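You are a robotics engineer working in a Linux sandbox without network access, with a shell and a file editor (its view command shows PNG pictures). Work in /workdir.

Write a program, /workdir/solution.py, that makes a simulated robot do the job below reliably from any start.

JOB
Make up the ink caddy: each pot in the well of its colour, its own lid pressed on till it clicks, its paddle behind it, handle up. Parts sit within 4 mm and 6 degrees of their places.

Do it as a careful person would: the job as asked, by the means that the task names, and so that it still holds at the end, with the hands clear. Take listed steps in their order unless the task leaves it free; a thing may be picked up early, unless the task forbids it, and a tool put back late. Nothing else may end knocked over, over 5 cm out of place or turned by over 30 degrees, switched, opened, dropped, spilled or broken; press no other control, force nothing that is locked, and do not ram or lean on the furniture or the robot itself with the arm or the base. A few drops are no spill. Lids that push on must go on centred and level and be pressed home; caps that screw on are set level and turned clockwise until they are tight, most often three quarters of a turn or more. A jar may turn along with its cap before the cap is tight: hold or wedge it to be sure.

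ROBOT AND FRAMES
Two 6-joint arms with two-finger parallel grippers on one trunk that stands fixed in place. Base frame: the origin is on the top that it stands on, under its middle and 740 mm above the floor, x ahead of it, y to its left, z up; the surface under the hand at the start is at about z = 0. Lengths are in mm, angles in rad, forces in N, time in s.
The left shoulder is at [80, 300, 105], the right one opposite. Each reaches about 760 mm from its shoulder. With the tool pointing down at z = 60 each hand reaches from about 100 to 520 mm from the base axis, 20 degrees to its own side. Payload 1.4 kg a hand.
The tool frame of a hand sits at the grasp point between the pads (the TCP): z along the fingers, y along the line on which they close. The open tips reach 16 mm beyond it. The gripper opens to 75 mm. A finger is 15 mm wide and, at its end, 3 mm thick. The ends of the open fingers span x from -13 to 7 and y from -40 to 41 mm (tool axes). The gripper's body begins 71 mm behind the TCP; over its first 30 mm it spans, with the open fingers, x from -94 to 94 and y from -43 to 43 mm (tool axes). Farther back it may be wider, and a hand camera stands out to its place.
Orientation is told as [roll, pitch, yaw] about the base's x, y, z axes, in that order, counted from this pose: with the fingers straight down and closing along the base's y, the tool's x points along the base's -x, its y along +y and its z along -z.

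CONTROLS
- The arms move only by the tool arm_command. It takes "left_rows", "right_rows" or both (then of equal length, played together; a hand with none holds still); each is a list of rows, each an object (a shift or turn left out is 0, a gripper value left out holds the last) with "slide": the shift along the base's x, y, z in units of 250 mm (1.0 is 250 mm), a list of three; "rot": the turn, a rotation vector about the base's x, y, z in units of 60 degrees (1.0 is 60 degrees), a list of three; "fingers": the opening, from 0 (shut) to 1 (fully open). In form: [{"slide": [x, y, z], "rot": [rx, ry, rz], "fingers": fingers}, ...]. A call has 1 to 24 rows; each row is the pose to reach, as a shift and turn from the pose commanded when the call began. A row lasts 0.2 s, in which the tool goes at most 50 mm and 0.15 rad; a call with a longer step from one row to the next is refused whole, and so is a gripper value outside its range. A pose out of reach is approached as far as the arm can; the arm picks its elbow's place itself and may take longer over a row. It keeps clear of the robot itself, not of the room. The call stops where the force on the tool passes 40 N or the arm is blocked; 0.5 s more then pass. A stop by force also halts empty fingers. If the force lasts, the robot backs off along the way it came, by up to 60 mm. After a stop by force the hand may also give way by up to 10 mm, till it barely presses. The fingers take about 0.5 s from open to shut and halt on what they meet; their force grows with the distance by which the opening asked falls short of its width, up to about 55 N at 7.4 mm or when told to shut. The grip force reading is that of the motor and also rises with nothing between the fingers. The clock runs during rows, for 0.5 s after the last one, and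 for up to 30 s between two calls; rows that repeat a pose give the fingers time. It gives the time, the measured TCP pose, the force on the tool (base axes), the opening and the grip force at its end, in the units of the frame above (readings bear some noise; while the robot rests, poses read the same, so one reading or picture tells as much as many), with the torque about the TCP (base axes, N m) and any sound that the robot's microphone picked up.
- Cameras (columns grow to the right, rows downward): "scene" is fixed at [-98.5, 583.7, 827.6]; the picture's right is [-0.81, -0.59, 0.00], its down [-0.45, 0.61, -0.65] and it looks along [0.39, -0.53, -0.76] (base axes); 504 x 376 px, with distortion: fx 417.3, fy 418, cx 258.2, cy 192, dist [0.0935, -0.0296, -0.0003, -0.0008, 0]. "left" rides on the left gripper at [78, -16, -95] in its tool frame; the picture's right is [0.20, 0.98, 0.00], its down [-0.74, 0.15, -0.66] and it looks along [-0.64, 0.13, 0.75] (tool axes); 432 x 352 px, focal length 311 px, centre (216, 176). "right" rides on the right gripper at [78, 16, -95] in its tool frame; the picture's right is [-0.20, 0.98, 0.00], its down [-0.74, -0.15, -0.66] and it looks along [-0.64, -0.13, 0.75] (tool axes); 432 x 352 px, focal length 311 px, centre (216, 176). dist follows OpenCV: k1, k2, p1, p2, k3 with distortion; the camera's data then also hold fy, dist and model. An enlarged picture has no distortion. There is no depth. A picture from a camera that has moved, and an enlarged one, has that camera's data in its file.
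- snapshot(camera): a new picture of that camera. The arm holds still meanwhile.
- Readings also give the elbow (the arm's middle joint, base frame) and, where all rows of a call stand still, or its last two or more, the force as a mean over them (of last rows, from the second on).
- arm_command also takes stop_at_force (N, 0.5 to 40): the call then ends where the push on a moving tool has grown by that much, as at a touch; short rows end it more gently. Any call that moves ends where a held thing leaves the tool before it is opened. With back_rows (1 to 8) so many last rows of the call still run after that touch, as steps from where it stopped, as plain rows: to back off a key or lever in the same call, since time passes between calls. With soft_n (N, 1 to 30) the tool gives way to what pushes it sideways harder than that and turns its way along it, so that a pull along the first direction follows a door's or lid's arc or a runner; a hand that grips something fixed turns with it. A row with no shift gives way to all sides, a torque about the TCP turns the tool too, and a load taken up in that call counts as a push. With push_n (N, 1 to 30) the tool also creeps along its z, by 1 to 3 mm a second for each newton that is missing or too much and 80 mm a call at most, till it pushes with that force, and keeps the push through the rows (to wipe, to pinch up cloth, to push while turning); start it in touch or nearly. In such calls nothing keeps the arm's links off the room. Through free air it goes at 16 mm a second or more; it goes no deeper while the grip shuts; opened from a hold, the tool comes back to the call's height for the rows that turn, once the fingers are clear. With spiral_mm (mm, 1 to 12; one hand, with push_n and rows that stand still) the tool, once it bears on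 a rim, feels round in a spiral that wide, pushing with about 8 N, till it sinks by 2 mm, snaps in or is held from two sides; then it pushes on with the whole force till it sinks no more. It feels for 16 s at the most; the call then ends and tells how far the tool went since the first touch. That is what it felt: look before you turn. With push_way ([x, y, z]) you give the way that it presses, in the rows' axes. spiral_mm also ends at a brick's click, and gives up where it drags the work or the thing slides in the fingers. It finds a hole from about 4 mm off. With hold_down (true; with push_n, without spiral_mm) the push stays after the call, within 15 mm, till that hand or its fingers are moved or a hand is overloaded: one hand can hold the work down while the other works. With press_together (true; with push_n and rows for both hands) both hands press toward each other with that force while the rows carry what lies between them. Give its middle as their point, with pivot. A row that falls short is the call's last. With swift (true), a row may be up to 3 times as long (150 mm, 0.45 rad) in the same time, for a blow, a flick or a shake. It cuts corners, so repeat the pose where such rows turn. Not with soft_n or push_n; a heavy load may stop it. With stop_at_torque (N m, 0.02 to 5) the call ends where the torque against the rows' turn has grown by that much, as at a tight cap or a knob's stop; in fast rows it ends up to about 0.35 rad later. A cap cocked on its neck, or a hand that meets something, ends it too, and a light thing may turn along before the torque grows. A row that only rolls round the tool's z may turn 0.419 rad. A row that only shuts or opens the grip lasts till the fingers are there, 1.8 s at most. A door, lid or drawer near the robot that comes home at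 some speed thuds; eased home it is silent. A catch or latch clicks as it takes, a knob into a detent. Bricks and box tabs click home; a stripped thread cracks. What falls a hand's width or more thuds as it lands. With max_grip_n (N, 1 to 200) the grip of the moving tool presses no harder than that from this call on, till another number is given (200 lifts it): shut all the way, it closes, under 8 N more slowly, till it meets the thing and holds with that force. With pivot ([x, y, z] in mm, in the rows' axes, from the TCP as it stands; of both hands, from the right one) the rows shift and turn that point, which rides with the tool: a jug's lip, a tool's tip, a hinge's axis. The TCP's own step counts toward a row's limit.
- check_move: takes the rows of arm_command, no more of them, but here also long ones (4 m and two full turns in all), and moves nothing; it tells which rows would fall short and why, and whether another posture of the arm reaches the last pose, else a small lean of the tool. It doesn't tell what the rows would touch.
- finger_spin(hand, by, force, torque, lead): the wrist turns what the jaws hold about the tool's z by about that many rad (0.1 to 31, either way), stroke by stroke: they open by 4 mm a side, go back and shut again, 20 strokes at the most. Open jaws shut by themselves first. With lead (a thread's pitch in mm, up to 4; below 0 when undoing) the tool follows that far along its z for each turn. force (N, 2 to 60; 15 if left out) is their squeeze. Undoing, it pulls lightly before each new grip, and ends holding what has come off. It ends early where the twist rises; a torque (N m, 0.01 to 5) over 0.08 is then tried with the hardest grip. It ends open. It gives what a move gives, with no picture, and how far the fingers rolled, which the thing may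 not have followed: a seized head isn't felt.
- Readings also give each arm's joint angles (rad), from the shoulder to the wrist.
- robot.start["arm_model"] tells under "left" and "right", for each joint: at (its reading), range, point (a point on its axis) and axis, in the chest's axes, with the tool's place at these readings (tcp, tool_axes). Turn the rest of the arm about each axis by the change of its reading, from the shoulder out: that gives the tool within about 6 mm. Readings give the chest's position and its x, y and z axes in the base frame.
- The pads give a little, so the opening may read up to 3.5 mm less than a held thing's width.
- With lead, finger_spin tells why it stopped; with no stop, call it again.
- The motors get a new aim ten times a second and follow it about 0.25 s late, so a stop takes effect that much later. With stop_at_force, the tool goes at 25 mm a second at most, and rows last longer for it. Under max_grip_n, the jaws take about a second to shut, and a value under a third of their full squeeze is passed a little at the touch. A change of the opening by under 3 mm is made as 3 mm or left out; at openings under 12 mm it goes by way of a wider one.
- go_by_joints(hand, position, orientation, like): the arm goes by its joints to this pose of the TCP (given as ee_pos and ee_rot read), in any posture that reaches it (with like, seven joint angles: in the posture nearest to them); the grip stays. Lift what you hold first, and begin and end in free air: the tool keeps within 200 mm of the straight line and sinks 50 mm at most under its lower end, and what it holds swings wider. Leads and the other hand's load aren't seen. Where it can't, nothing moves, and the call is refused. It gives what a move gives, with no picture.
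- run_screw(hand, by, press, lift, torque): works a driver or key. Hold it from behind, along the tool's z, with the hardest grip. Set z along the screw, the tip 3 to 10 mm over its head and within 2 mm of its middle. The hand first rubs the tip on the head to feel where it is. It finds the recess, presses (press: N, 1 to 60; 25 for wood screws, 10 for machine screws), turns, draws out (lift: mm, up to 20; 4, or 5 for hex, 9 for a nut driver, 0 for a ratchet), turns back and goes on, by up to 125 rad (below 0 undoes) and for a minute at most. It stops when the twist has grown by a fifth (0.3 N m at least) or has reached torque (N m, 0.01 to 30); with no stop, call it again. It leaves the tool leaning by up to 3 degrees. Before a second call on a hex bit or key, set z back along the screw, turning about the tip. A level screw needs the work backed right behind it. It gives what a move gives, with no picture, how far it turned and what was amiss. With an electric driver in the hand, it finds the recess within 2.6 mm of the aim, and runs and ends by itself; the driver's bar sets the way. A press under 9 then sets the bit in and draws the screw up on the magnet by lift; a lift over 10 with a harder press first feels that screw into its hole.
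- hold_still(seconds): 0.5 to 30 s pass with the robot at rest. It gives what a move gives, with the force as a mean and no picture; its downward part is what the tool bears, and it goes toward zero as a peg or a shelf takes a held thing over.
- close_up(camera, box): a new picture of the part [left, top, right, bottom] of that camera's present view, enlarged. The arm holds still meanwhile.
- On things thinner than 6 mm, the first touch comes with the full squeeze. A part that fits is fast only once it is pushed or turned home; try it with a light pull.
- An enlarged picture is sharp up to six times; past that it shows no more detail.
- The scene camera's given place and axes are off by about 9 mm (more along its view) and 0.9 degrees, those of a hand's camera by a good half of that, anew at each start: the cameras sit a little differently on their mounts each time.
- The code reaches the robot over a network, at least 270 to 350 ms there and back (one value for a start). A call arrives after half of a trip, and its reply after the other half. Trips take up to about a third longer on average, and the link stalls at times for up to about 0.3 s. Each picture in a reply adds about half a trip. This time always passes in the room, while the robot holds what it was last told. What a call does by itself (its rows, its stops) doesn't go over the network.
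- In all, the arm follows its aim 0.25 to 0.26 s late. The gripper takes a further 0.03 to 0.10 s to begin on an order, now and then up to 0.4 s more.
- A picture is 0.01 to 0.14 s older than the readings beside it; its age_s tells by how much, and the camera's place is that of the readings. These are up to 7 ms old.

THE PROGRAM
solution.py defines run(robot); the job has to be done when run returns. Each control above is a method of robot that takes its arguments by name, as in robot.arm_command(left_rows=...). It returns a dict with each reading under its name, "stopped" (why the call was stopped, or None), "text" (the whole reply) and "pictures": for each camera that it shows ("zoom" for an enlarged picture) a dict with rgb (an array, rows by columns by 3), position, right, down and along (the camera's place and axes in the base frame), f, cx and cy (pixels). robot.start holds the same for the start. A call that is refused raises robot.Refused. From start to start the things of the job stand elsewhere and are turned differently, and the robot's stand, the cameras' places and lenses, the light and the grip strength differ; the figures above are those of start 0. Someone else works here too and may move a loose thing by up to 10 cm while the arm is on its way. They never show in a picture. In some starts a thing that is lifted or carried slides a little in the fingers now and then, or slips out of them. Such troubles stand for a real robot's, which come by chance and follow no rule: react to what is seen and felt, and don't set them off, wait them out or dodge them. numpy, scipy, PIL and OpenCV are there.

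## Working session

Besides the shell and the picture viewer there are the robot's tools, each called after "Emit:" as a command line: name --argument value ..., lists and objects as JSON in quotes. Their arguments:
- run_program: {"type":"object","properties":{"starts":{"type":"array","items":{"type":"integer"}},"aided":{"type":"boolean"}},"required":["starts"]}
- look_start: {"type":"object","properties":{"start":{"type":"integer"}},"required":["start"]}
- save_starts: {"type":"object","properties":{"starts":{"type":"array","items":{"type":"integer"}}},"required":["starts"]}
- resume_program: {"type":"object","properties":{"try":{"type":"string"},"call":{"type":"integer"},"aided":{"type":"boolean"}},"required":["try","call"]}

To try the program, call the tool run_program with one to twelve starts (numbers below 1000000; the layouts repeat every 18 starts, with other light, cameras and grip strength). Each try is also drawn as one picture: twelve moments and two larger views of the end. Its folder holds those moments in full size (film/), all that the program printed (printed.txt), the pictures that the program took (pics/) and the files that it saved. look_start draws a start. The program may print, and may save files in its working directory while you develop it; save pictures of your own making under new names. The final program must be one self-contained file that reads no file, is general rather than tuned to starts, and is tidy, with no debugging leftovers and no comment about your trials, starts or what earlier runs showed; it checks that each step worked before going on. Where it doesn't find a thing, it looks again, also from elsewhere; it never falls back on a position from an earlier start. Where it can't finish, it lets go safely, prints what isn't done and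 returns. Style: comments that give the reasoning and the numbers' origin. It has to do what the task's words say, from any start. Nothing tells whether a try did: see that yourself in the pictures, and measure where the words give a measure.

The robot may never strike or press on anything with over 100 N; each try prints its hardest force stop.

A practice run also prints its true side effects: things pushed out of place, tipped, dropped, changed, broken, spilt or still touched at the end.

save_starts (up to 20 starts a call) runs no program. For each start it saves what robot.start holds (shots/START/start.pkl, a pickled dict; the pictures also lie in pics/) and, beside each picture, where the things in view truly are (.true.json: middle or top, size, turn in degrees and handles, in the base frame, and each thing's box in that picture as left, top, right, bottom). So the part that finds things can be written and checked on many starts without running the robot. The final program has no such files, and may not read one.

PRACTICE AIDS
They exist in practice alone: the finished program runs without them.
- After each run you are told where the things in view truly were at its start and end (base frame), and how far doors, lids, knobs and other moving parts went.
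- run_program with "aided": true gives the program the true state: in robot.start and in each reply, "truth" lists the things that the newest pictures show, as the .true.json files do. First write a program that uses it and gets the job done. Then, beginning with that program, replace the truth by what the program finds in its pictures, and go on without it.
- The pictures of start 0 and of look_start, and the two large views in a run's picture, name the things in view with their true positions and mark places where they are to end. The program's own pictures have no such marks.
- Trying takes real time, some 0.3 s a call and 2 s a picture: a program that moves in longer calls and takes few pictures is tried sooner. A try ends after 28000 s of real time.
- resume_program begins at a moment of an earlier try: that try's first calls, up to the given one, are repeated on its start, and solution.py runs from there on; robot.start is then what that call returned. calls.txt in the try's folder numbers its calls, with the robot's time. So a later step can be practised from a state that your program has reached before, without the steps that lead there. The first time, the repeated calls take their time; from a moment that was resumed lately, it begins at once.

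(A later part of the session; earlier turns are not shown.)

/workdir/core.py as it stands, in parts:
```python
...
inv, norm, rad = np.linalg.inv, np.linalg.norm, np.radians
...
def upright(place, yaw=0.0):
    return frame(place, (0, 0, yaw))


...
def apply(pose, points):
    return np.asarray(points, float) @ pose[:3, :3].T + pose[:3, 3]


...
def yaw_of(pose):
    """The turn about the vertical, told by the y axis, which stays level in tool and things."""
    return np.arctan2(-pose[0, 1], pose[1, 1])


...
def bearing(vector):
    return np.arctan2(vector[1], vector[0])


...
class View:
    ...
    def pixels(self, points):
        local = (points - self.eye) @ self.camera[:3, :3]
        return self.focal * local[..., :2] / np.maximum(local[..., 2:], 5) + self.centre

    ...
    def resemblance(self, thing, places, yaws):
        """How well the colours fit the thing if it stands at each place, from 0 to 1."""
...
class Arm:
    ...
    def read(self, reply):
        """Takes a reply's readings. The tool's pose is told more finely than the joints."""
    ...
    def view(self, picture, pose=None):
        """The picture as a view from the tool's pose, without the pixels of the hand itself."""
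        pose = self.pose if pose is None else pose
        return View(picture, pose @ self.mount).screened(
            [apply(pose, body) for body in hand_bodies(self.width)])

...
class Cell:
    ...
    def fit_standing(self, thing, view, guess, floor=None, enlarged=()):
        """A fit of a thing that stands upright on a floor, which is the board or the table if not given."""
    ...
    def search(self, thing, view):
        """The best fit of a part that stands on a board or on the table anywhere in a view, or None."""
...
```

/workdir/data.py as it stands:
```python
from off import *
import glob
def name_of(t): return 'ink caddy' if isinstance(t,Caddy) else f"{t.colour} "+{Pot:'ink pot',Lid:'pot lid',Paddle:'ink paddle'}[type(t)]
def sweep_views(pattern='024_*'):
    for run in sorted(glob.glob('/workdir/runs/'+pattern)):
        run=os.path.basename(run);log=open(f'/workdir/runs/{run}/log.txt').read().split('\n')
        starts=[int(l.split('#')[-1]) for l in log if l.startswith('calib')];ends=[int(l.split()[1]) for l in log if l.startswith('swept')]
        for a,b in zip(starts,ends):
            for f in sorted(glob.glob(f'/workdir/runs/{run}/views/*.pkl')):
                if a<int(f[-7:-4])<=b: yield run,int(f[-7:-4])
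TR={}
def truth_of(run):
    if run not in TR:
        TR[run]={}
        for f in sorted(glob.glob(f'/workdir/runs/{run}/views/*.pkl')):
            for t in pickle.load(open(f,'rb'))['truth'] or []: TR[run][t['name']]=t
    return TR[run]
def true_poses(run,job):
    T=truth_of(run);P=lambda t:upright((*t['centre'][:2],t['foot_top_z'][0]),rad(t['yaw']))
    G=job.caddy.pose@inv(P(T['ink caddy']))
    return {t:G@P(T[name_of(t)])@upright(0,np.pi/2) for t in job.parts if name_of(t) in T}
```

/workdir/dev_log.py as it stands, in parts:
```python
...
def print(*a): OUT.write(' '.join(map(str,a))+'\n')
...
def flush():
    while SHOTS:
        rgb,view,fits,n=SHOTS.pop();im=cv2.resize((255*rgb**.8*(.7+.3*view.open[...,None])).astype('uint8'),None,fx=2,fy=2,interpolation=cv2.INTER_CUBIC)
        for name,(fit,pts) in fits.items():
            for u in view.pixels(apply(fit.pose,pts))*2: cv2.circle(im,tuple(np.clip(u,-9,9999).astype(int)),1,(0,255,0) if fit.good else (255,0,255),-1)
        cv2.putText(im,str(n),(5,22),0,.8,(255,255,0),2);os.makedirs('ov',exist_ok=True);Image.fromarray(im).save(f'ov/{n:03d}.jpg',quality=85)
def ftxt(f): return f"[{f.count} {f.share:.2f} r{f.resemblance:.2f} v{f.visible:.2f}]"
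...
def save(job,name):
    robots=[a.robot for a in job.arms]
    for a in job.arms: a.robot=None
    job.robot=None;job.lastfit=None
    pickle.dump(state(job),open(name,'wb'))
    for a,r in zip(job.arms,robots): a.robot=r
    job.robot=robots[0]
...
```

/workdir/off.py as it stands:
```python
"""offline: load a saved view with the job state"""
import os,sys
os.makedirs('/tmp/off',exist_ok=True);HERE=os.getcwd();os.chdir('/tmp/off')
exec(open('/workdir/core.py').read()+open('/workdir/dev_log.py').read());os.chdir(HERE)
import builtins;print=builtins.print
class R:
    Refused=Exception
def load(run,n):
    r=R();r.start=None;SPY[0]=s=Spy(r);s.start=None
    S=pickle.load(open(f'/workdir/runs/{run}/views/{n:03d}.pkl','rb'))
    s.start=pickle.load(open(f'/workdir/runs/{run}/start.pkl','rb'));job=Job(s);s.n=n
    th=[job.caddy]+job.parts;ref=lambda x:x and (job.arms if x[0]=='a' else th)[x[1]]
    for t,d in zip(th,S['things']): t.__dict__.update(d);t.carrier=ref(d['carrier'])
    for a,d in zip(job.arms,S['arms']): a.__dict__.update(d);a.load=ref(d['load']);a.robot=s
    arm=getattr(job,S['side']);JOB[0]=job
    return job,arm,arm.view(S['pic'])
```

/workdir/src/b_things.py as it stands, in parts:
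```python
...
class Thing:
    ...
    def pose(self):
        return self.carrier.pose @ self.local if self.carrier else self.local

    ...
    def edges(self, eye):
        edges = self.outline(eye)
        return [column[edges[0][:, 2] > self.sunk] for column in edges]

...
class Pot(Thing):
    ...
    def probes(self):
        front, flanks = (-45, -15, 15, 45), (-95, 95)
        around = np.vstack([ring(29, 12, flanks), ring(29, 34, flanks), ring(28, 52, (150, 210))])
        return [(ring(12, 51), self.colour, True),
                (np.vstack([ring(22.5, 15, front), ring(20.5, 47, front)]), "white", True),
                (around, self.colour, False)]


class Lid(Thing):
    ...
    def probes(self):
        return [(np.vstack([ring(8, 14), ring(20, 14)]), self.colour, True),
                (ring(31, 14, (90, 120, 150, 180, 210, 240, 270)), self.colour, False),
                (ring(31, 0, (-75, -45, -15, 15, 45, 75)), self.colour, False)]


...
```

View /workdir/pics/m.png

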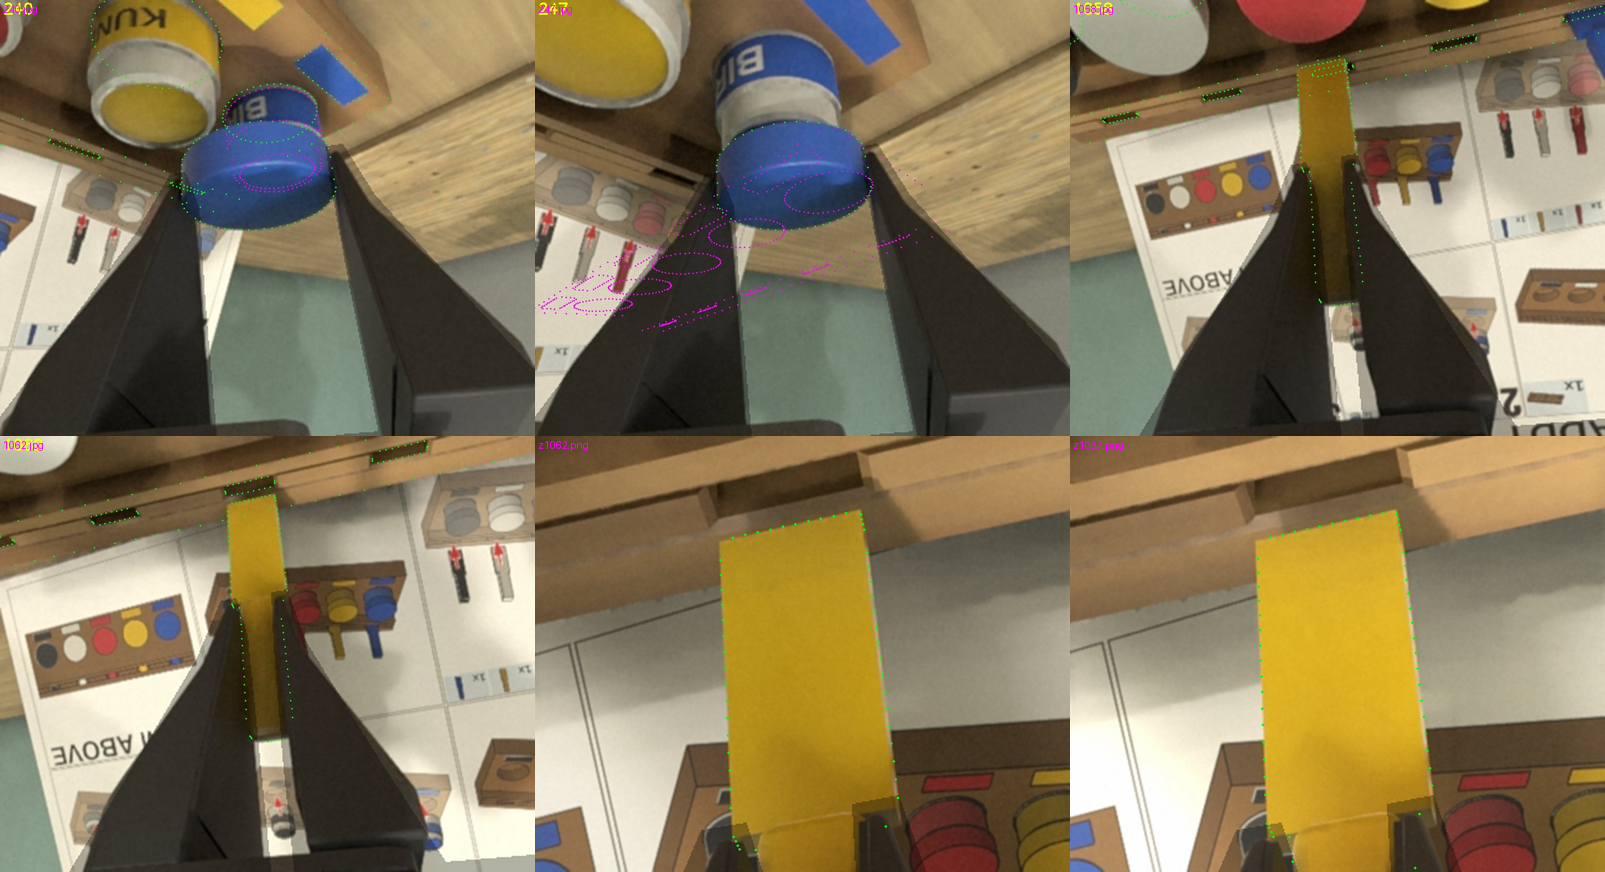

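```bash
cd /workdir && cat > t18.py <<'E'
from data import *
import re
for run in sys.argv[1:]:
    L=open(f'runs/{run}/log.txt').read().split('\n');cur=None;k=0
    for i,l in enumerate(L):
        if l.startswith('=='): cur=l.split();k=0;before=None
        if l.startswith('  grip') and '0.0 ->' in l and cur[2]=='paddle':
            n=int(l.split()[1][1:]);f=[x for x in range(n-12,n) if os.path.exists(f'runs/{run}/views/{x:03d}.pkl')][-1]
            T={t['name']:t for t in pickle.load(open(f'runs/{run}/views/{f:03d}.pkl','rb'))['truth']};t=T.get(cur[1]+' ink paddle');job,arm,v=load(run,f)
            before=f"{cur[1]} {cur[3]} {cur[4][0]}{cur[5]} stood tilt {t and t['tilt']}"
        if l.startswith('  load') and cur[2]=='paddle':
            k+=1
            if k>2: continue
            n=int(l.split()[1][1:]);T={t['name']:t for t in pickle.load(open(f'runs/{run}/views/{n-1:03d}.pkl','rb'))['truth']};t=T.get(cur[1]+' ink paddle')
            before+=' | '+re.sub(r' +',' ',re.search(r'in hand (\[.*?\])',l)[1]+re.search(r'tilt (\[.*?\])',l)[1])+f" true {t and t['tilt']} z {t and t['foot_top_z'][0]} est {re.findall(r'[-0-9.]+',l.split('tilt')[0])[-1]}"
            if k==2: print(before)
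E
python3 t18.py 026_start13 026_start3 | cut -c1-170
```

```text
blue #882 r26 stood tilt 2 | [27. -0. 70.][ 0.3 -1.6] true 3 z 84.0 est 82. | [26.9 -0. 70.2][-0. -0.4] true 1 z 62.0 est 59.3
blue #913 l22 stood tilt 0 | [28.5 0.2 65.6][0.3 0.5] true 0 z 86.0 est 84.2 | [28.4 0.2 65.8][ 0.1 -0.4] true 1 z 63.0 est 59.8
blue #1019 l22 stood tilt 3 | [21.8 -0.2 67.1][-0.4 -1.8] true 3 z 87.0 est 84.7 | [21.8 -0. 67. ][ 0.3 -0.3] true 1 z 63.0 est 59.1
yellow #1045 r26 stood tilt 4 | [17.9 -0. 72.7][-0.4 -5.3] true 3 z 80.0 est 81. | [17.9 -0. 73. ][-0.2 0.3] true 2 z 61.0 est 60.
yellow #1116 r26 stood tilt 0 | [21.5 -0.3 71.8][-0.7 -2.4] true 0 z 80.0 est 79.9 | [21.6 -0.1 71.8][0.1 0. ] true 2 z 62.0 est 61.6
yellow #1264 r26 stood tilt 0 | [25.3 -0.4 73. ][-0.9 0.5] true 1 z 74.0 est 73.2 | [25.5 -0. 71.9][ 0. -2.1] true 1 z 63.0 est 61.5
yellow #1425 r26 stood tilt 2 | [23.4 0.1 69.3][-0.2 -0.2] true 2 z 82.0 est 81.9 | [23.9 0.2 67.8][-0.2 1.3] true 2 z 61.0 est 61.1
yellow #1570 r26 stood tilt 2 | [26.5 0.2 68.5][-0.5 1.9] true 2 z 78.0 est 79.7 | [26. 0.2 69.8][-0.3 -2. ] true 0 z 61.0 est 59.8
yellow #1712 r26 stood tilt 0 | [25.3 -0.1 67. ][-0.3 4.2] true 1 z 81.0 est 81.9 | [24.3 0.1 69.1][ 0.1 -6.1] true 4 z 59.0 est 58.1
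red #1893 r26 stood tilt 2 | [30.5 -0.5 70.4][ 0.1 -0.9] true 2 z 80.0 est 78.7 | [30.5 -0.4 70.4][0.1 0.1] true 1 z 62.0 est 59.7
white #1916 r14 stood tilt 2 | [11.9 0. 73.3][ 0.2 -3.1] true 2 z 80.0 est 79.7 | [12. 0.2 73.1][ 0.4 -0.1] true 1 z 82.0 est 83.1
white #1946 r14 stood tilt 0 | [13.9 -0.4 71.9][-0.7 -0.1] true 1 z 77.0 est 76.8 | [14.2 -0. 71.3][0.3 0.4] true 1 z 60.0 est 59.9
black #2024 r10 stood tilt 3 | [ 5.9 -0.6 78.7][-0. -4.6] true 3 z 82.0 est 76.1 | [ 6. -0.4 78.5][-0.1 -0.4] true 1 z 87.0 est 81.7
blue #592 r22 stood tilt 4 | [14.3 0. 75.4][ 0.8 -0.9] true 3 z 84.0 est 81.3 | [14.4 0. 75.4][ 0.2 -0.1] true 2 z 66.0 est 63.4
blue #628 l22 stood tilt 3 | [20.8 -0.2 67.5][-0.3 -3.4] true 3 z 88.0 est 85.3 | [21.5 0.2 67.5][0.7 1.1] true 1 z 80.0 est 79.1
blue #682 l22 stood tilt 0 | [24.5 0.2 66.9][ 0.2 -0.6] true 1 z 85.0 est 82. | [24.6 0.1 66.9][ 0.2 -0. ] true 0 z 78.0 est 77.
blue #781 l22 stood tilt 0 | [23.4 0.2 67.5][0.4 1. ] true 1 z 87.0 est 84.9 | [22. 0.3 70.7][ 0.5 -5.5] true 2 z 83.0 est 78.6
yellow #832 r18 stood tilt 4 | [15. -0.3 73.8][-1. -3.2] true 2 z 73.0 est 73.8 | [14.9 -0. 73.9][-0.1 0.3] true 1 z 82.0 est 80.2
yellow #866 r22 stood tilt 2 | [19.7 -0.7 69.6][-1.2 -0.4] true 2 z 82.0 est 82.6 | [19.6 -0.4 69.9][0.2 0.1] true 2 z 62.0 est 61.5
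yellow #1011 r22 stood tilt 3 | [22.1 0.3 69.6][-0.3 1.9] true 4 z 79.0 est 79.2 | [22.1 0.2 69.5][-0.4 -0.1] true 2 z 59.0 est 59.
yellow #1185 r22 stood tilt 3 | [21.1 -0.4 68.6][-1.1 0.7] true 3 z 79.0 est 79.2 | [21. -0.1 68.6][ 0.3 -0.2] true 2 z 63.0 est 63.
yellow #1312 l22 stood tilt 3 | [29.1 -0.3 65.3][-0.2 2.3] true 3 z 83.0 est 82.1 | [29.1 -0.1 65.3][0.2 0.1] true 1 z 62.0 est 59.4
red #1353 r22 stood tilt 4 | [25.1 -0. 72.1][ 0.4 -1.9] true 3 z 81.0 est 79.2 | [24.1 -0.2 72.6][ 0.3 -1.1] true 1 z 65.0 est 63.4
red #1389 l22 stood tilt 0 | [24. -0.4 69.1][-0.2 -3. ] true 1 z 83.0 est 79.4 | [24.4 -0.2 65.7][0. 2.4] true 2 z 65.0 est 63.4
red #1419 l22 stood tilt 0 | [24.3 0.2 70.1][ 0.3 -3.4] true 0 z 84.0 est 80.4 | [24.8 0.1 65.9][0.1 2.9] true 3 z 65.0 est 63.8
```

```bash
cd /workdir && cat > t19.py <<'E'
from data import *
import re
def sights(run):
    L=open(f'runs/{run}/log.txt').read().split('\n');k=0
    for i,l in enumerate(L):
        if l.startswith('=='): cur=l.split()
        if l.startswith('  load') and L[i+1].startswith('  caddy'): yield cur,int(l.split()[1][1:]),L[i+1].split()[1]
def views_at(run,cur,n):
    if cur[2]=='paddle':
        job,arm,z=load(run,n);v=arm.view(pickle.load(open(f'runs/{run}/views/{n-1:03d}.pkl','rb'))['pic']);return job,arm,v,[z]
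    job,arm,v=load(run,n);return job,arm,v,[]
if __name__=='__main__':
  for run in sys.argv[1:]:
    seen=set()
    for cur,n,ok in sights(run):
        if ok=='True' or (cur[3]) in seen: continue
        seen.add(cur[3]);job,arm,v,z=views_at(run,cur,n);f=job.fit_standing(job.caddy,v,job.caddy.pose,0.,z);print(cur[1:6],n,ftxt(f),(f.pose-job.caddy.pose)[:3,3],np.sqrt(np.diag(f.doubt))[:3])
        if cur[2]=='paddle' and run.endswith('t3'): os.chdir('/tmp/off');flush();os.chdir('/workdir')
E
python3 t19.py 026_start3 026_start13; ls /tmp/off/ov | tail -5
```

```text
['blue', 'lid', '#278', 'right', '22'] 306 [51 0.76 r0.06 v0.11] [ 1.7  1.1 -0.5] [0.3 0.7 0.6]
['blue', 'lid', '#357', 'right', '26'] 374 [59 0.84 r0.06 v0.12] [ 1.9 -1.2  0.2] [0.3 0.7 0.6]
['blue', 'paddle', '#628', 'left', '22'] 641 [25 0.30 r0.03 v0.07] [ 0.4 -0.1 -0.1] [0.4 1.1 1.1]
['blue', 'paddle', '#682', 'left', '22'] 696 [21 0.25 r0.03 v0.07] [ 0.8 -0.8 -0.3] [0.6 1.4 1.4]
['blue', 'paddle', '#781', 'left', '22'] 795 [30 0.35 r0.03 v0.07] [ 1.3  2.7 -0.9] [1.  1.3 1.3]
['yellow', 'paddle', '#832', 'right', '18'] 845 [57 0.36 r0.03 v0.13] [-4.5 -1.1  1.1] [0.4 0.8 0.9]
['blue', 'lid', '#226', 'right', '26'] 247 [57 0.86 r0.06 v0.11] [ 1.2 -1.9  0.4] [0.3 0.7 0.6]
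['blue', 'lid', '#318', 'right', '26'] 334 [55 0.86 r0.05 v0.11] [ 2.3 -1.6  0.8] [0.3 0.7 0.6]
['blue', 'lid', '#401', 'right', '26'] 419 [55 0.86 r0.05 v0.11] [ 1.9 -0.9  0.7] [0.3 0.7 0.6]
['blue', 'lid', '#489', 'right', '26'] 500 [37 0.49 r0.08 v0.13] [0.  0.4 0.1] [0.4 0.7 0.6]
['blue', 'lid', '#573', 'right', '26'] 592 [54 0.83 r0.05 v0.11] [ 2.2 -1.6  0.5] [0.3 0.6 0.6]
['blue', 'lid', '#661', 'right', '26'] 679 [52 0.83 r0.05 v0.10] [ 1.7 -1.2  0.3] [0.3 0.7 0.6]
['blue', 'paddle', '#913', 'left', '22'] 932 [56 0.72 r0.03 v0.07] [ 1.3 -0.8 -1.9] [0.2 0.8 0.9]
['yellow', 'paddle', '#1264', 'right', '26'] 1336 [67 0.69 r0.03 v0.08] [-0.4  0.   0.1] [0.1 0.6 0.6]
['black', 'paddle', '#2024', 'right', '10'] 2035 [31 0.86 r0.03 v0.03] [ 0.4 -1.8  1.1] [0.4 1.  1.2]
139.jpg
641.jpg
696.jpg
795.jpg
845.jpg
```

```bash
cd /workdir && cat > t20.py <<'E'
from t19 import *
def draw(view,thing,pose,scale=1.25):
    im=cv2.resize((255*view.rgb**.8*(.7+.3*view.open[...,None])).astype('uint8'),None,fx=scale,fy=scale,interpolation=cv2.INTER_CUBIC)
    for u in view.pixels(apply(pose,thing.edges(apply(inv(pose),view.eye))[0]))*scale: cv2.circle(im,tuple(np.clip(u,-9,9999).astype(int)),1,(0,255,0),-1)
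    return im
if __name__=='__main__':
  cols=[]
  for run,n in (('026_start3',641),('026_start3',845),('026_start13',2035)):
    job,arm,v,z=views_at(run,[0,0,'paddle'],n);f=job.fit_standing(job.caddy,v,job.caddy.pose,0.,z)
    cols.append(np.vstack([draw(x,job.caddy,f.pose) for x in (v,z[0])]))
  Image.fromarray(np.hstack(cols)).save('pics/m.png')
E
python3 t20.py
```

```text
(no output)
```

View /workdir/pics/m.png

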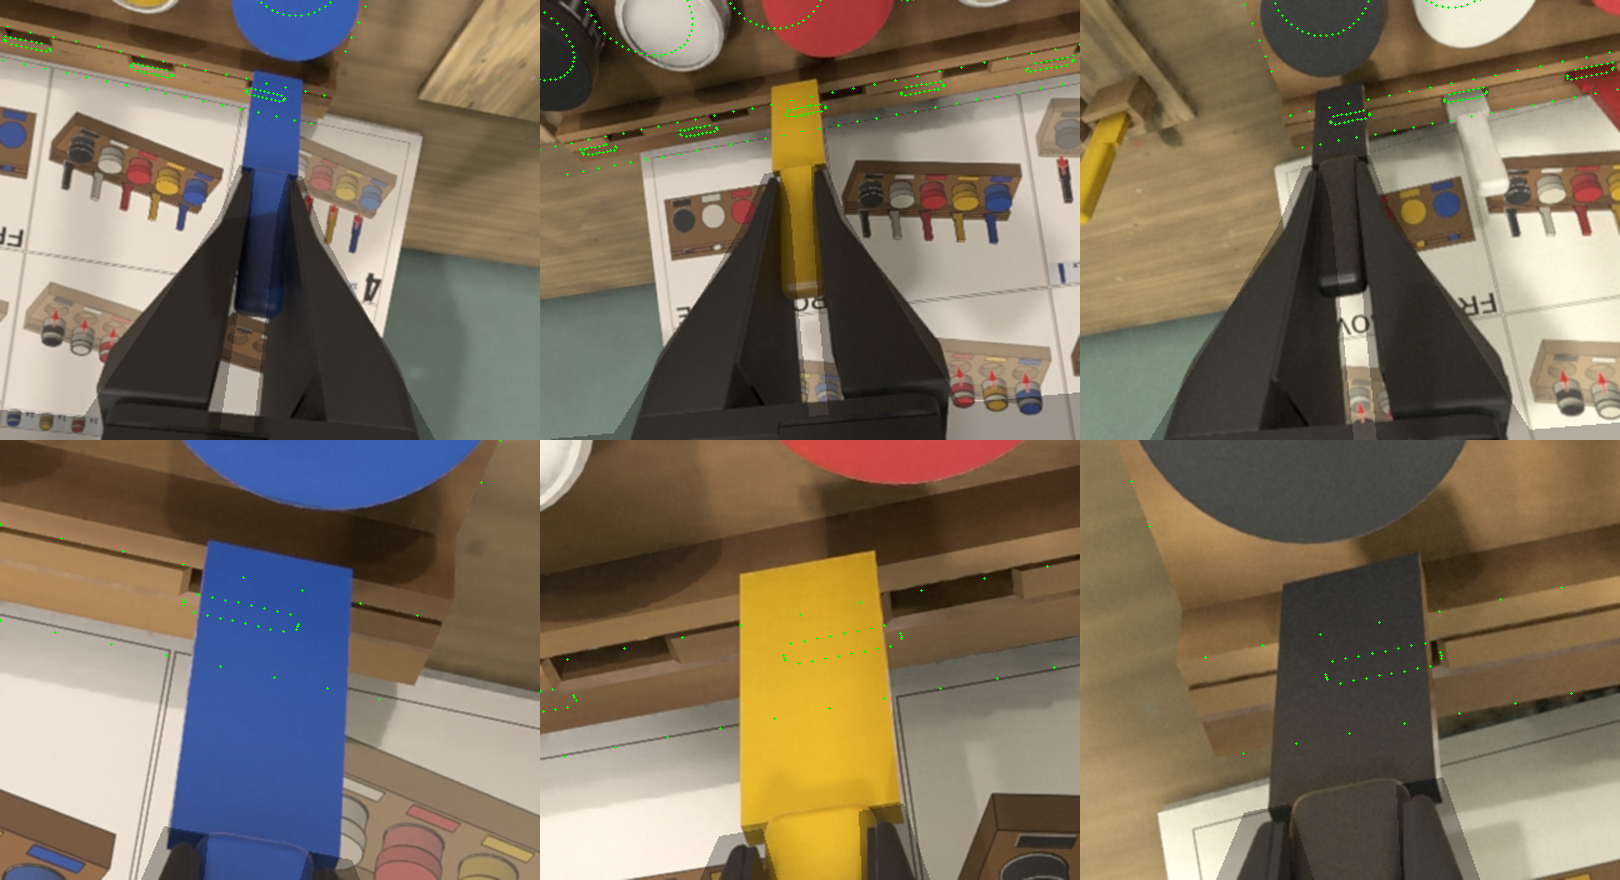

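```bash
cd /workdir && awk '/== white pot #104/,/== white pot #110/' runs/026_start13/log.txt | cut -c1-120; grep -h 'locate' runs/026_start*/log.txt | grep False | awk '{print $3,$4}' | sort | uniq -c; cat > t21.py <<'E'
from data import *
for n in (106,108):
    job,arm,view=load('026_start13',n);t=job.pots[3];f=job.fit_standing(t,view,t.pose);print(n,ftxt(f),f.floor,(f.pose-t.pose)[:3,3])
    Q=upright(f.pose[:3,3],bearing(view.eye-f.pose[:3,3]))
    for pts,c,p in t.probes():
        t.probes=lambda:[(pts,c,p)];print('  ',view.resemblance(t,Q[None,:3,3],np.array([yaw_of(Q)]))[0].round(2),end='');del t.probes
    print()
E
python3 t21.py
```

```text
== white pot #104 left 14 direct [355.3 -54.6  15.2]
  locate #108 white pot False [25 0.45 r0.29 v0.53] 
the white pot isn't where it was
hunt # 110 missing [] ['white pot [378.3 293.5   8.6] 9']
== white pot #110 left 14 direct [355.3 -54.6  15.2]
     73 black paddle
      3 blue paddle
      1 red paddle
      2 white lid
     37 white paddle
      4 white pot
      1 yellow lid
      3 yellow paddle
106 [67 0.57 r1.00 v1.00] 9.0 [-1.1  1.6 -1.1]
   1.0   1.0   1.0
108 [61 0.52 r1.00 v1.00] 9.0 [ 1.2 -0.1 -0.9]
   1.0   1.0   1.0
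```

```bash
cd /workdir && wc -l src/*.py && cat build.py && cat src/a_geom.py src/b_things.py
```

```text
   89 src/a_geom.py
  248 src/b_things.py
  139 src/c_view.py
  304 src/d_arm.py
  286 src/e_cell.py
  279 src/f_job.py
 1345 total
import sys,glob
parts=[open(f).read() for f in sorted(glob.glob('/workdir/src/*.py'))]
text=''.join(parts)
open('/workdir/core.py','w').write(text)
for extra in sys.argv[1:]: text+='\n\n'+open(extra).read()
open('/workdir/solution.py','w').write(text)
print(text.count('\n'),'lines')
import copy
import itertools

import cv2
import numpy as np
from scipy.ndimage import gaussian_filter1d, maximum_filter
from scipy.optimize import least_squares
from scipy.spatial.transform import Rotation

inv, norm, rad = np.linalg.inv, np.linalg.norm, np.radians
UP = np.array([0.0, 0.0, 1.0])


class Trouble(Exception):
    """A step has not worked."""


# ---------------------------------------------------------------- poses (4 x 4 matrices, mm)

def frame(place=(0, 0, 0), turn=(0, 0, 0)):
    """The pose at a place, turned by a rotation vector."""
    pose = np.eye(4)
    pose[:3, :3] = cv2.Rodrigues(np.array(turn, float))[0]
    pose[:3, 3] = place
    return pose


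def from_axes(place, axes):
    """The pose at a place whose x, y and z axes are the given (rounded) rows."""
    return frame(place, Rotation.from_matrix(np.array(axes, float).T).as_rotvec())


def upright(place, yaw=0.0):
    return frame(place, (0, 0, yaw))


def tool_pose(place, heading, lean):
    """The tool pointing down, then leaning its tips toward a heading; its camera trails."""
    return upright(place, heading) @ frame(turn=(0, np.pi - lean, 0))


def shifted(pose, shift):
    return frame(shift) @ pose


def apply(pose, points):
    return np.asarray(points, float) @ pose[:3, :3].T + pose[:3, 3]


def turn_of(pose):
    return Rotation.from_matrix(pose[:3, :3]).as_rotvec()


def yaw_of(pose):
    """The turn about the vertical, told by the y axis, which stays level in tool and things."""
    return np.arctan2(-pose[0, 1], pose[1, 1])


def tilt_of(pose):
    return np.arccos(np.clip(pose[2, 2], -1, 1))


def bearing(vector):
    return np.arctan2(vector[1], vector[0])


def level(angle):
    """The level unit vectors at these bearings."""
    return np.stack([np.cos(angle), np.sin(angle), np.zeros_like(angle)], axis=-1)


def wrap(angle, period=2 * np.pi):
    return (angle + period / 2) % period - period / 2


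def ramp(value, low, high):
    return np.clip((value - low) / (high - low), 0, 1)


def partway(start, goal, share):
    shift, turn = goal[:3, 3] - start[:3, 3], turn_of(goal @ inv(start))
    return frame(start[:3, 3] + share * shift, share * turn) @ shifted(start, -start[:3, 3])


def between(start, goal, step):
    """Poses on the straight way after start up to goal, `step` mm or step / 300 rad apart."""
    length = max(norm(goal[:3, 3] - start[:3, 3]), 300 * norm(turn_of(goal @ inv(start))))
    count = int(length / step) + 1
    return [partway(start, goal, k / count) for k in range(1, count + 1)]


# ---------------------------------------------------------------- colours

COLOURS = ("blue", "yellow", "red", "white", "black")   # as the caddy's labels run
# How the paints look to the hand cameras, as red, green and blue from 0 to 1.
TINT = {"blue": (0.10, 0.22, 0.60), "yellow": (0.78, 0.58, 0.09), "red": (0.62, 0.12, 0.12),
        "white": (0.66, 0.65, 0.61), "black": (0.09, 0.09, 0.09), "wood": (0.45, 0.28, 0.14)}
ANY, DARKER = np.zeros(3), -np.ones(3) / np.sqrt(3)


def contrast(inner, outer):
    """The way in which the colour changes across an edge from one paint into another."""
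    inner, outer = np.array(TINT[inner]), np.array(TINT[outer])
    change = (inner - outer) / (inner + outer + 0.1)
    return change / (norm(change) + 1e-9)


def likeness(rgb, colour, usual):
    """How like a colour each pixel is, from 0 to 1; `usual` is the picture's middling brightness.

    Log ratios of the channels hardly change with shade. Wood has 0.35 to 0.7 of red over blue,
    white and black paint under 0.3; the ramps leave room for a camera's colour cast.
    """
    red, green, blue = np.log(rgb + 0.03).transpose(2, 0, 1)
    brightness = green - np.log(usual + 0.03)
    if colour == "blue":
        return ramp(blue - red, 0.15, 0.45) * ramp(blue - green, 0.1, 0.3)
    if colour == "red":
        return ramp(red - green, 0.4, 0.7) * ramp(green - blue, 0.5, 0.3)
    if colour == "yellow":
        return ramp(green - blue, 0.65, 0.9) * ramp(red - green, 0.55, 0.4)
    if colour == "black":
        return ramp(np.abs(red - blue), 0.65, 0.45) * ramp(brightness, -0.45, -0.7)
    if colour == "white":
        return ramp(np.abs(red - blue), 0.42, 0.3) * ramp(brightness, -0.5, -0.2)
    return ramp(np.abs(red - blue), 0.52, 0.38)   # any grey


# ---------------------------------------------------------------- edges
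# Edges are four arrays with a row for each sample: its point, the direction along the edge, the
# direction into the thing, and the contrast to expect on going in.

def join(parts):
    return [np.vstack(column) for column in zip(*parts)]


def line(start, end, inward, count, change=ANY):
    start, way = np.array(start, float), np.subtract(end, start)
    points = start + np.outer((np.arange(count) + 0.5) / count, way)
    return [points] + [np.tile(v, (count, 1)) for v in (way / norm(way), inward, change)]


def hoop(radius, centre, keep=None, change=ANY, inward=None):
    """A level circle; `keep` picks samples by their outward directions."""
    out = level(np.arange(48) * np.pi / 24)
    out = out[keep(out)] if keep else out
    return [centre + radius * out, np.cross(UP, out), -out if inward is None else 0 * out + inward,
            np.tile(change, (len(out), 1))]


def lathe(profile, eye):
    """The outline of a convex turned body whose profile, (radius, height), runs upward."""
    def faces_eye(out, low, high):
        return (high[1] - low[1]) * (out @ eye - low[0]) > (high[0] - low[0]) * (eye[2] - low[1])

    parts = []
    for below, corner, above in zip(profile, profile[1:], profile[2:]):
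        parts.append(hoop(corner[0], corner[1] * UP,
                          lambda out: faces_eye(out, below, corner) != faces_eye(out, corner, above)))
    for low, high in zip(profile, profile[1:]):
        if low[0] == high[0] < norm(eye[:2]):
            for out in level(bearing(eye) + np.arccos(low[0] / norm(eye[:2])) * np.array([-1, 1])):
                parts.append(line(low[0] * out + low[1] * UP, low[0] * out + high[1] * UP, -out,
                                  int((high[1] - low[1]) / 4)))
    return join(parts)


def block(half, low, high, rounding, eye):
    """The outline of an upright box with rounded edges."""
    middle, core = (low + high) / 2 * UP, np.array([*half, (high - low) / 2]) - rounding
    parts = []
    for axis, along in enumerate(np.eye(3)):
        for signs in itertools.product((-1, 1), repeat=2):
            corner = np.insert(signs, axis, 0) * core
            sight = eye - middle - corner
            if np.count_nonzero(sight * corner > 0) == 1:
                out = np.cross(along, sight)
                out *= np.sign(out @ corner) / norm(out)
                centre, reach = middle + corner + rounding * out, 0.9 * core[axis] * along
                parts.append(line(centre - reach, centre + reach, -out, int(3.2 * core[axis] ** 0.5)))
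    return join(parts)


def ring(radius, height, degrees=range(0, 360, 45)):
    return radius * level(rad(degrees)) + height * UP


# ---------------------------------------------------------------- the things of the job
# All sizes are in mm and were measured on enlarged pictures of the parts.

class Thing:
    """A thing whose frame sits in the middle of its foot. It rides on its carrier, if it has one.

    `solids` are its bulk: upright boxes as (middle y, half x, half y, corner radius, low, high).
    `probes` are groups of points that should show a colour (True) or not; x points at the camera.
    `floor` is the height at which it stands, `sunk` how much of it a well, holder or slot hides.
    The fingers take it across its `width` with their `tips` so high over its foot. `proof` is how
    well edges and colours must fit to tell it from all else: the plainer its shape, the better.
    """

    turns = False   # whether its turn about its axis can be seen
    height = 0.0

    def __init__(self, colour):
        self.colour, self.carrier, self.local, self.floor, self.sunk = colour, None, None, 0.0, -1.0

    def __str__(self):
        return f"{self.colour} {type(self).__name__.lower()}"

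    @property
    def pose(self):
        return self.carrier.pose @ self.local if self.carrier else self.local

    def put(self, pose, carrier=None):
        self.carrier, self.local = carrier, inv(carrier.pose) @ pose if carrier else pose

    def edges(self, eye):
        edges = self.outline(eye)
        return [column[edges[0][:, 2] > self.sunk] for column in edges]

    def bodies(self, swell=0.0, storeys=2):
        """Points round each solid, in the thing's frame."""
        out = level(np.arange(0.5, 16) * np.pi / 8)
        return [np.vstack([np.sign(out) * (x - corner, y - corner, 0) + (corner + swell) * out
                           + (0, middle, z) for z in np.linspace(low - swell, high + swell, storeys)])
                for middle, x, y, corner, low, high in self.solids]

    def distance(self, points):
        """How far each point is from the thing; below 0 inside of it."""
        local, least = apply(inv(self.pose), points), np.inf
        for middle, x, y, corner, low, high in self.solids:
            out = np.abs(local - (0, middle, (low + high) / 2)) - (x, y, (high - low) / 2)
            out = np.c_[norm(np.maximum(out[:, :2] + corner, 0), axis=1) - corner, out[:, 2]]
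            least = np.minimum(least, norm(np.maximum(out, 0), axis=1) + np.minimum(out.max(1), 0))
        return least


class Pot(Thing):
    solids = ((0, 22.5, 22.5, 22.5, 0, 40), (0, 20.5, 20.5, 20.5, 40, 52))
    width, height, tips, proof = 45.0, 52.0, 25.0, 0.35

    def outline(self, eye):
        def near(out):
            return out @ eye > 22.5 + 0.25 * norm(eye[:2])

        body = lathe(((20.7, 0), (22.5, 1.8), (22.5, 39)), eye)
        neck = lathe(((20.5, 41), (20.5, 50.2), (18.7, 52), (0, 52)), eye)
        ink = contrast(self.colour, "white")
        # The ink lies a little under the rim, which hides its near edge.
        parts = [body, neck, hoop(17.6, 52 * UP, lambda out: out @ eye > 17, ink),
                 hoop(17.6, 50.7 * UP, lambda out: out @ eye <= 17, ink)]
        if self.colour != "white":
            parts += [hoop(22.5, 21 * UP, near, ink, UP), hoop(22.5, 38.4 * UP, near, ink, -UP)]
        return join(parts)

    def probes(self):
        front, flanks = (-45, -15, 15, 45), (-95, 95)
        around = np.vstack([ring(29, 12, flanks), ring(29, 34, flanks), ring(28, 52, (150, 210))])
        return [(ring(12, 51), self.colour, True),
                (np.vstack([ring(22.5, 15, front), ring(20.5, 47, front)]), "white", True),
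                (around, self.colour, False)]


class Lid(Thing):
    solids = ((0, 25, 25, 25, 0, 14),)
    width, height, tips, proof = 50.0, 14.0, 3.0, 0.6

    def outline(self, eye):
        return lathe(((0, 0), (25, 0), (25, 12.6), (23.6, 14), (0, 14)), eye)

    def probes(self):
        return [(np.vstack([ring(8, 14), ring(20, 14)]), self.colour, True),
                (ring(31, 14, (90, 120, 150, 180, 210, 240, 270)), self.colour, False),
                (ring(31, 0, (-75, -45, -15, 15, 45, 75)), self.colour, False)]


class Paddle(Thing):
    """Its blade is the lower half, and wide along y."""

    solids = ((0, 2, 10, 0.1, 0, 50), (0, 5, 6.8, 2.8, 50, 100))
    width, height, tips, proof, turns = 13.6, 100.0, 56.0, 0.5, True

    def outline(self, eye):
        blade, handle = block((2, 10), 0, 50, 0, eye), block((5, 6.8), 51, 100, 2.8, eye)
        blade[3] = blade[3] + contrast(self.colour, "wood")
        # Where blade and handle meet, only the ends of the blade's shoulder stand out.
        shoulder = (blade[0][:, 2] < 50) | (np.abs(blade[0][:, 1]) > 7.3)
        return join([[column[shoulder] for column in blade],
                     [column[handle[0][:, 2] > 54] for column in handle]])

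    def probes(self):
        return [(np.vstack([ring(2, z, (-60, 60)) for z in (38, 46, 58, 66)]), self.colour, True),
                (np.vstack([ring(2, z, (-60, 60)) for z in (74, 82, 90, 96)]), self.colour, True),
                (np.vstack([ring(16, z, (-90, 90)) for z in (45, 60, 75, 90)]), self.colour, False),
                (ring(8, 108, (140, 180, 220)), self.colour, False)]


class Caddy(Thing):
    """Its x runs along the wells from blue to black, its y from the labels to the slotted rail."""

    solids = ((0, 165, 63, 0.1, 0, 34), (51, 165, 12, 0.1, 34, 50))
    turns = True
    PITCH, DECK, RAIL, WELL_Y, SLOT_Y, LABEL_Y = 64.0, 34.0, 50.0, -15.0, 49.0, -51.85
    WELL, SLOT = 20.0, 40.0   # their depths

    def __str__(self):
        return "caddy"

    def station(self, colour):
        return self.PITCH * (COLOURS.index(colour) - 2)

    def outline(self, eye):
        x_way, y_way = np.eye(3)[:2]
        toward = np.sign(eye[1] - self.SLOT_Y)
        parts = [line((-165, -63, 34), (165, -63, 34), y_way, 30)]
        parts += [line((x, -63, 34), (x, 25, 34), -x * x_way / 165, 10) for x in (-165, 165)]
        parts += [line((-165, y, 50), (165, y, 50), y_way, 30) for y in (39, 63)]
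        for colour in COLOURS:
            x, paint = self.station(colour), contrast(colour, "wood")
            parts.append(hoop(23.25, (x, self.WELL_Y, self.DECK), change=DARKER))
            for side in (-1, 1):
                y, end = self.LABEL_Y + 7.15 * side, x + 20.1 * side
                parts += [line((x - 18, y, 34.3), (x + 18, y, 34.3), -side * y_way, 10, paint),
                          line((end, -58, 34.3), (end, -46, 34.3), -side * x_way, 4, paint)]
                # A slot's mouth is chamfered: the dark begins at its top on the near side, and
                # at the chamfer's foot on the far side and at the ends.
                y, z = (3.75, 50) if side == toward else (3.0, 48.1)
                y, end = self.SLOT_Y + side * y, x + 11.1 * side
                parts += [line((x - 10, y, z), (x + 10, y, z), -side * y_way, 8, DARKER),
                          line((end, 48 - toward, 48.1), (end, 50 - toward, 48.1), -side * x_way, 3,
                               DARKER)]
        return join(parts)

    def probes(self):
        spots = np.array([(x, self.LABEL_Y + y, self.DECK) for x in (-13, 0, 13) for y in (-2, 2)])
        return [(spots + (self.station(colour), 0, 0), shade, True)
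                for colour, shade in zip(COLOURS, COLOURS[:3] + ("grey", "grey"))]
```

```bash
cd /workdir && cat src/c_view.py
```

```text
# ---------------------------------------------------------------- pictures

class View:
    """A picture with its camera's pose, and a mask of the pixels that nothing screens."""

    def __init__(self, picture, camera):
        self.rgb = cv2.GaussianBlur(picture["rgb"].astype(np.float32) / 255, (0, 0), 0.6)
        self.focal, self.centre = picture["f"], np.array([picture["cx"], picture["cy"]])
        self.camera, self.eye = camera, camera[:3, 3]
        self.open = np.ones(self.rgb.shape[:2], np.float32)
        self.colours = {}

    def pixels(self, points):
        local = (points - self.eye) @ self.camera[:3, :3]
        return self.focal * local[..., :2] / np.maximum(local[..., 2:], 5) + self.centre

    def screened(self, bodies):
        """This view without the pixels that these convex bodies cover."""
        view = copy.copy(self)
        view.open = self.open.copy()
        for body in bodies:
            if ((body - self.eye) @ self.camera[:3, 2]).max() > 5:
                corners = np.clip(self.pixels(body), -9000, 9000).astype(np.int32)
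                cv2.fillConvexPoly(view.open, cv2.convexHull(corners), 0)
        return view

    @staticmethod
    def sample(image, pixels):
        """The image's values at an array (n, m, 2) of pixels; 0 outside of it."""
        at = (pixels - 0.5).astype(np.float32)
        return cv2.remap(image, at[..., 0], at[..., 1], cv2.INTER_LINEAR)

    def resemblance(self, thing, places, yaws):
        """How well the colours fit the thing if it stands at each place, from 0 to 1."""
        forward, left = level(yaws)[:, None], level(yaws + np.pi / 2)[:, None]
        score = np.ones(len(places))
        for points, colour, present in thing.probes():
            if colour not in self.colours:
                usual = np.median(self.rgb[self.open >= self.open.max(), 1])
                self.colours[colour] = likeness(self.rgb, colour, usual).astype(np.float32)
            points = points[points[:, 2] > thing.sunk]
            pixels = self.pixels(places[:, None] + points[:, :1] * forward + points[:, 1:2] * left
                                 + points[:, 2:] * UP)
            like, seen = self.sample(self.colours[colour], pixels), self.sample(self.open, pixels)
            # A point that is out of sight speaks neither for nor against it.
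            score *= (seen * (like if present else 1 - like) + (1 - seen) * 0.5).mean(1)
        return score

    def candidates(self, thing, height):
        """The poses on a level at which the colours fit the thing best, from a 4 mm grid."""
        grid = np.stack(np.meshgrid(np.arange(60.0, 600, 4), np.arange(-660.0, 660, 4), [height]), -1)
        grid = grid[:, :, 0]
        found = []
        for yaw in rad(np.arange(0, 360, 6)) if isinstance(thing, Caddy) else [None]:
            mark = thing.probes()[0 if yaw is None else 2][0].mean(0)
            inside = self.sample(self.open, self.pixels(grid + apply(upright(0, yaw or 0), mark))) > 0
            places = grid[inside]
            if len(places):
                yaws = bearing((self.eye - places).T) if yaw is None else np.full(len(places), yaw)
                score = np.zeros(inside.shape)
                score[inside] = self.resemblance(thing, places, yaws)
                peaks = ((score > 0.2) & (score == maximum_filter(score, 5)))[inside]
                found += zip(score[inside][peaks], places[peaks], yaws[peaks])
        found.sort(key=lambda candidate: -candidate[0])
        return [upright(place, yaw) for _, place, yaw in found[:4]]

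    def measure(self, edges, pose, reach):
        """Seeks each sample of a thing's edges across its projected line, `reach` pixels each way.

        Gives the pixels found, the lines' normals, and which samples are in sight and found.
        """
        points, along, inward, change = edges
        pixels = self.pixels(apply(pose, points))
        tangent = self.pixels(apply(pose, points + 0.1 * along)) - pixels
        tangent /= norm(tangent, axis=1, keepdims=True) + 1e-9
        normal = tangent[:, ::-1] * (1, -1)
        inside = self.pixels(apply(pose, points + 0.1 * inward)) - pixels
        normal *= np.sign((normal * inside).sum(1, keepdims=True))
        steps = np.arange(-reach - 2, reach + 2.01, 0.5)
        across = pixels[:, None] + steps[:, None] * normal[:, None]
        profile = np.mean([self.sample(self.rgb, across + k * tangent[:, None])
                           for k in (-1.5, -0.5, 0.5, 1.5)], axis=0)
        # The slope is taken relative to the brightness, so that it is the same in shade.
        slope = 2 * gaussian_filter1d(profile, 1.2, axis=1, order=1)
        slope /= profile.mean(1, keepdims=True) + 0.05
        strength = np.where(change.any(1)[:, None], np.einsum("nsk,nk->ns", slope, change),
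                            norm(slope, axis=2))
        clear = self.sample(self.open, across) > 0.99
        clear = clear[:, :-8] & clear[:, 8:]
        nearness = 1 - 0.6 * (steps[4:-4] / (reach + 1)) ** 2
        best = np.argmax(strength[:, 4:-4] * nearness * clear, axis=1) + 4
        before, peak, after = (strength[np.arange(len(best)), best + k] for k in (-1, 0, 1))
        vertex = np.clip((before - after) / np.minimum(before - 2 * peak + after, -1e-9) / 2, -1, 1)
        found = pixels + (steps[best] + vertex / 2)[:, None] * normal
        in_sight = clear[:, clear.shape[1] // 2]
        return found, normal, in_sight, in_sight & (peak > 0.025) & (peak >= np.maximum(before, after))


class Fit:
    """A pose fitted to a thing's edges in one or more views, sought `reach` mm round a guess.

    `spread` tells how far the pose may lie from the guess: mm along and rad about its own axes.
    `share` is the part of the edge samples in sight that were met, `count` their number, and
    `doubt` the covariance that is left of the six freedoms.
    """

    def __init__(self, views, edges_from, guess, spread, reach=4.0):
        shift, prior = np.zeros(6), np.diag(1 / np.square(spread))
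        self.pose, self.doubt = guess, inv(prior)
        for stage, narrowing in enumerate((1, 1, 0.6, 0.4, 0.25, 0, 0)):
            if stage % 3 == 0:
                models = [edges_from(apply(inv(self.pose), view.eye)) for view in views]
            found, soft, in_sight = [], [], 0
            for view, edges in zip(views, models):
                scale = view.focal / max(100, norm(view.eye - apply(self.pose, edges[0].mean(0))))
                span = max(2, round(reach * narrowing * scale))
                pixels, normal, seen, met = view.measure(edges, self.pose, span)
                found.append((view, edges[0][met], pixels[met], normal[met]))
                soft += [max(0.5, span / 4)] * met.sum()
                in_sight += seen.sum()

            def misses(change):
                pose = guess @ frame(change[:3], change[3:])
                return np.concatenate([((view.pixels(apply(pose, points)) - pixels) * normal).sum(1)
                                       for view, points, pixels, normal in found])

            slope = np.array([misses(shift + 1e-4 * e) - misses(shift) for e in np.eye(6)]).T / 1e-4
            for _ in range(3):
                miss = misses(shift)
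                # Cauchy weights. Neighbouring samples err alike, so four count as one.
                weight = 0.25 / (np.square(soft) + miss ** 2)
                self.doubt = inv(slope.T @ (slope * weight[:, None]) + prior)
                shift = shift - self.doubt @ (slope.T @ (weight * miss) + prior @ shift)
            self.pose = guess @ frame(shift[:3], shift[3:])
        self.count = int((np.abs(misses(shift)) < 1.0).sum())
        self.share = self.count / max(1, in_sight)
        self.visible = in_sight / sum(len(edges[0]) for edges in models)
```

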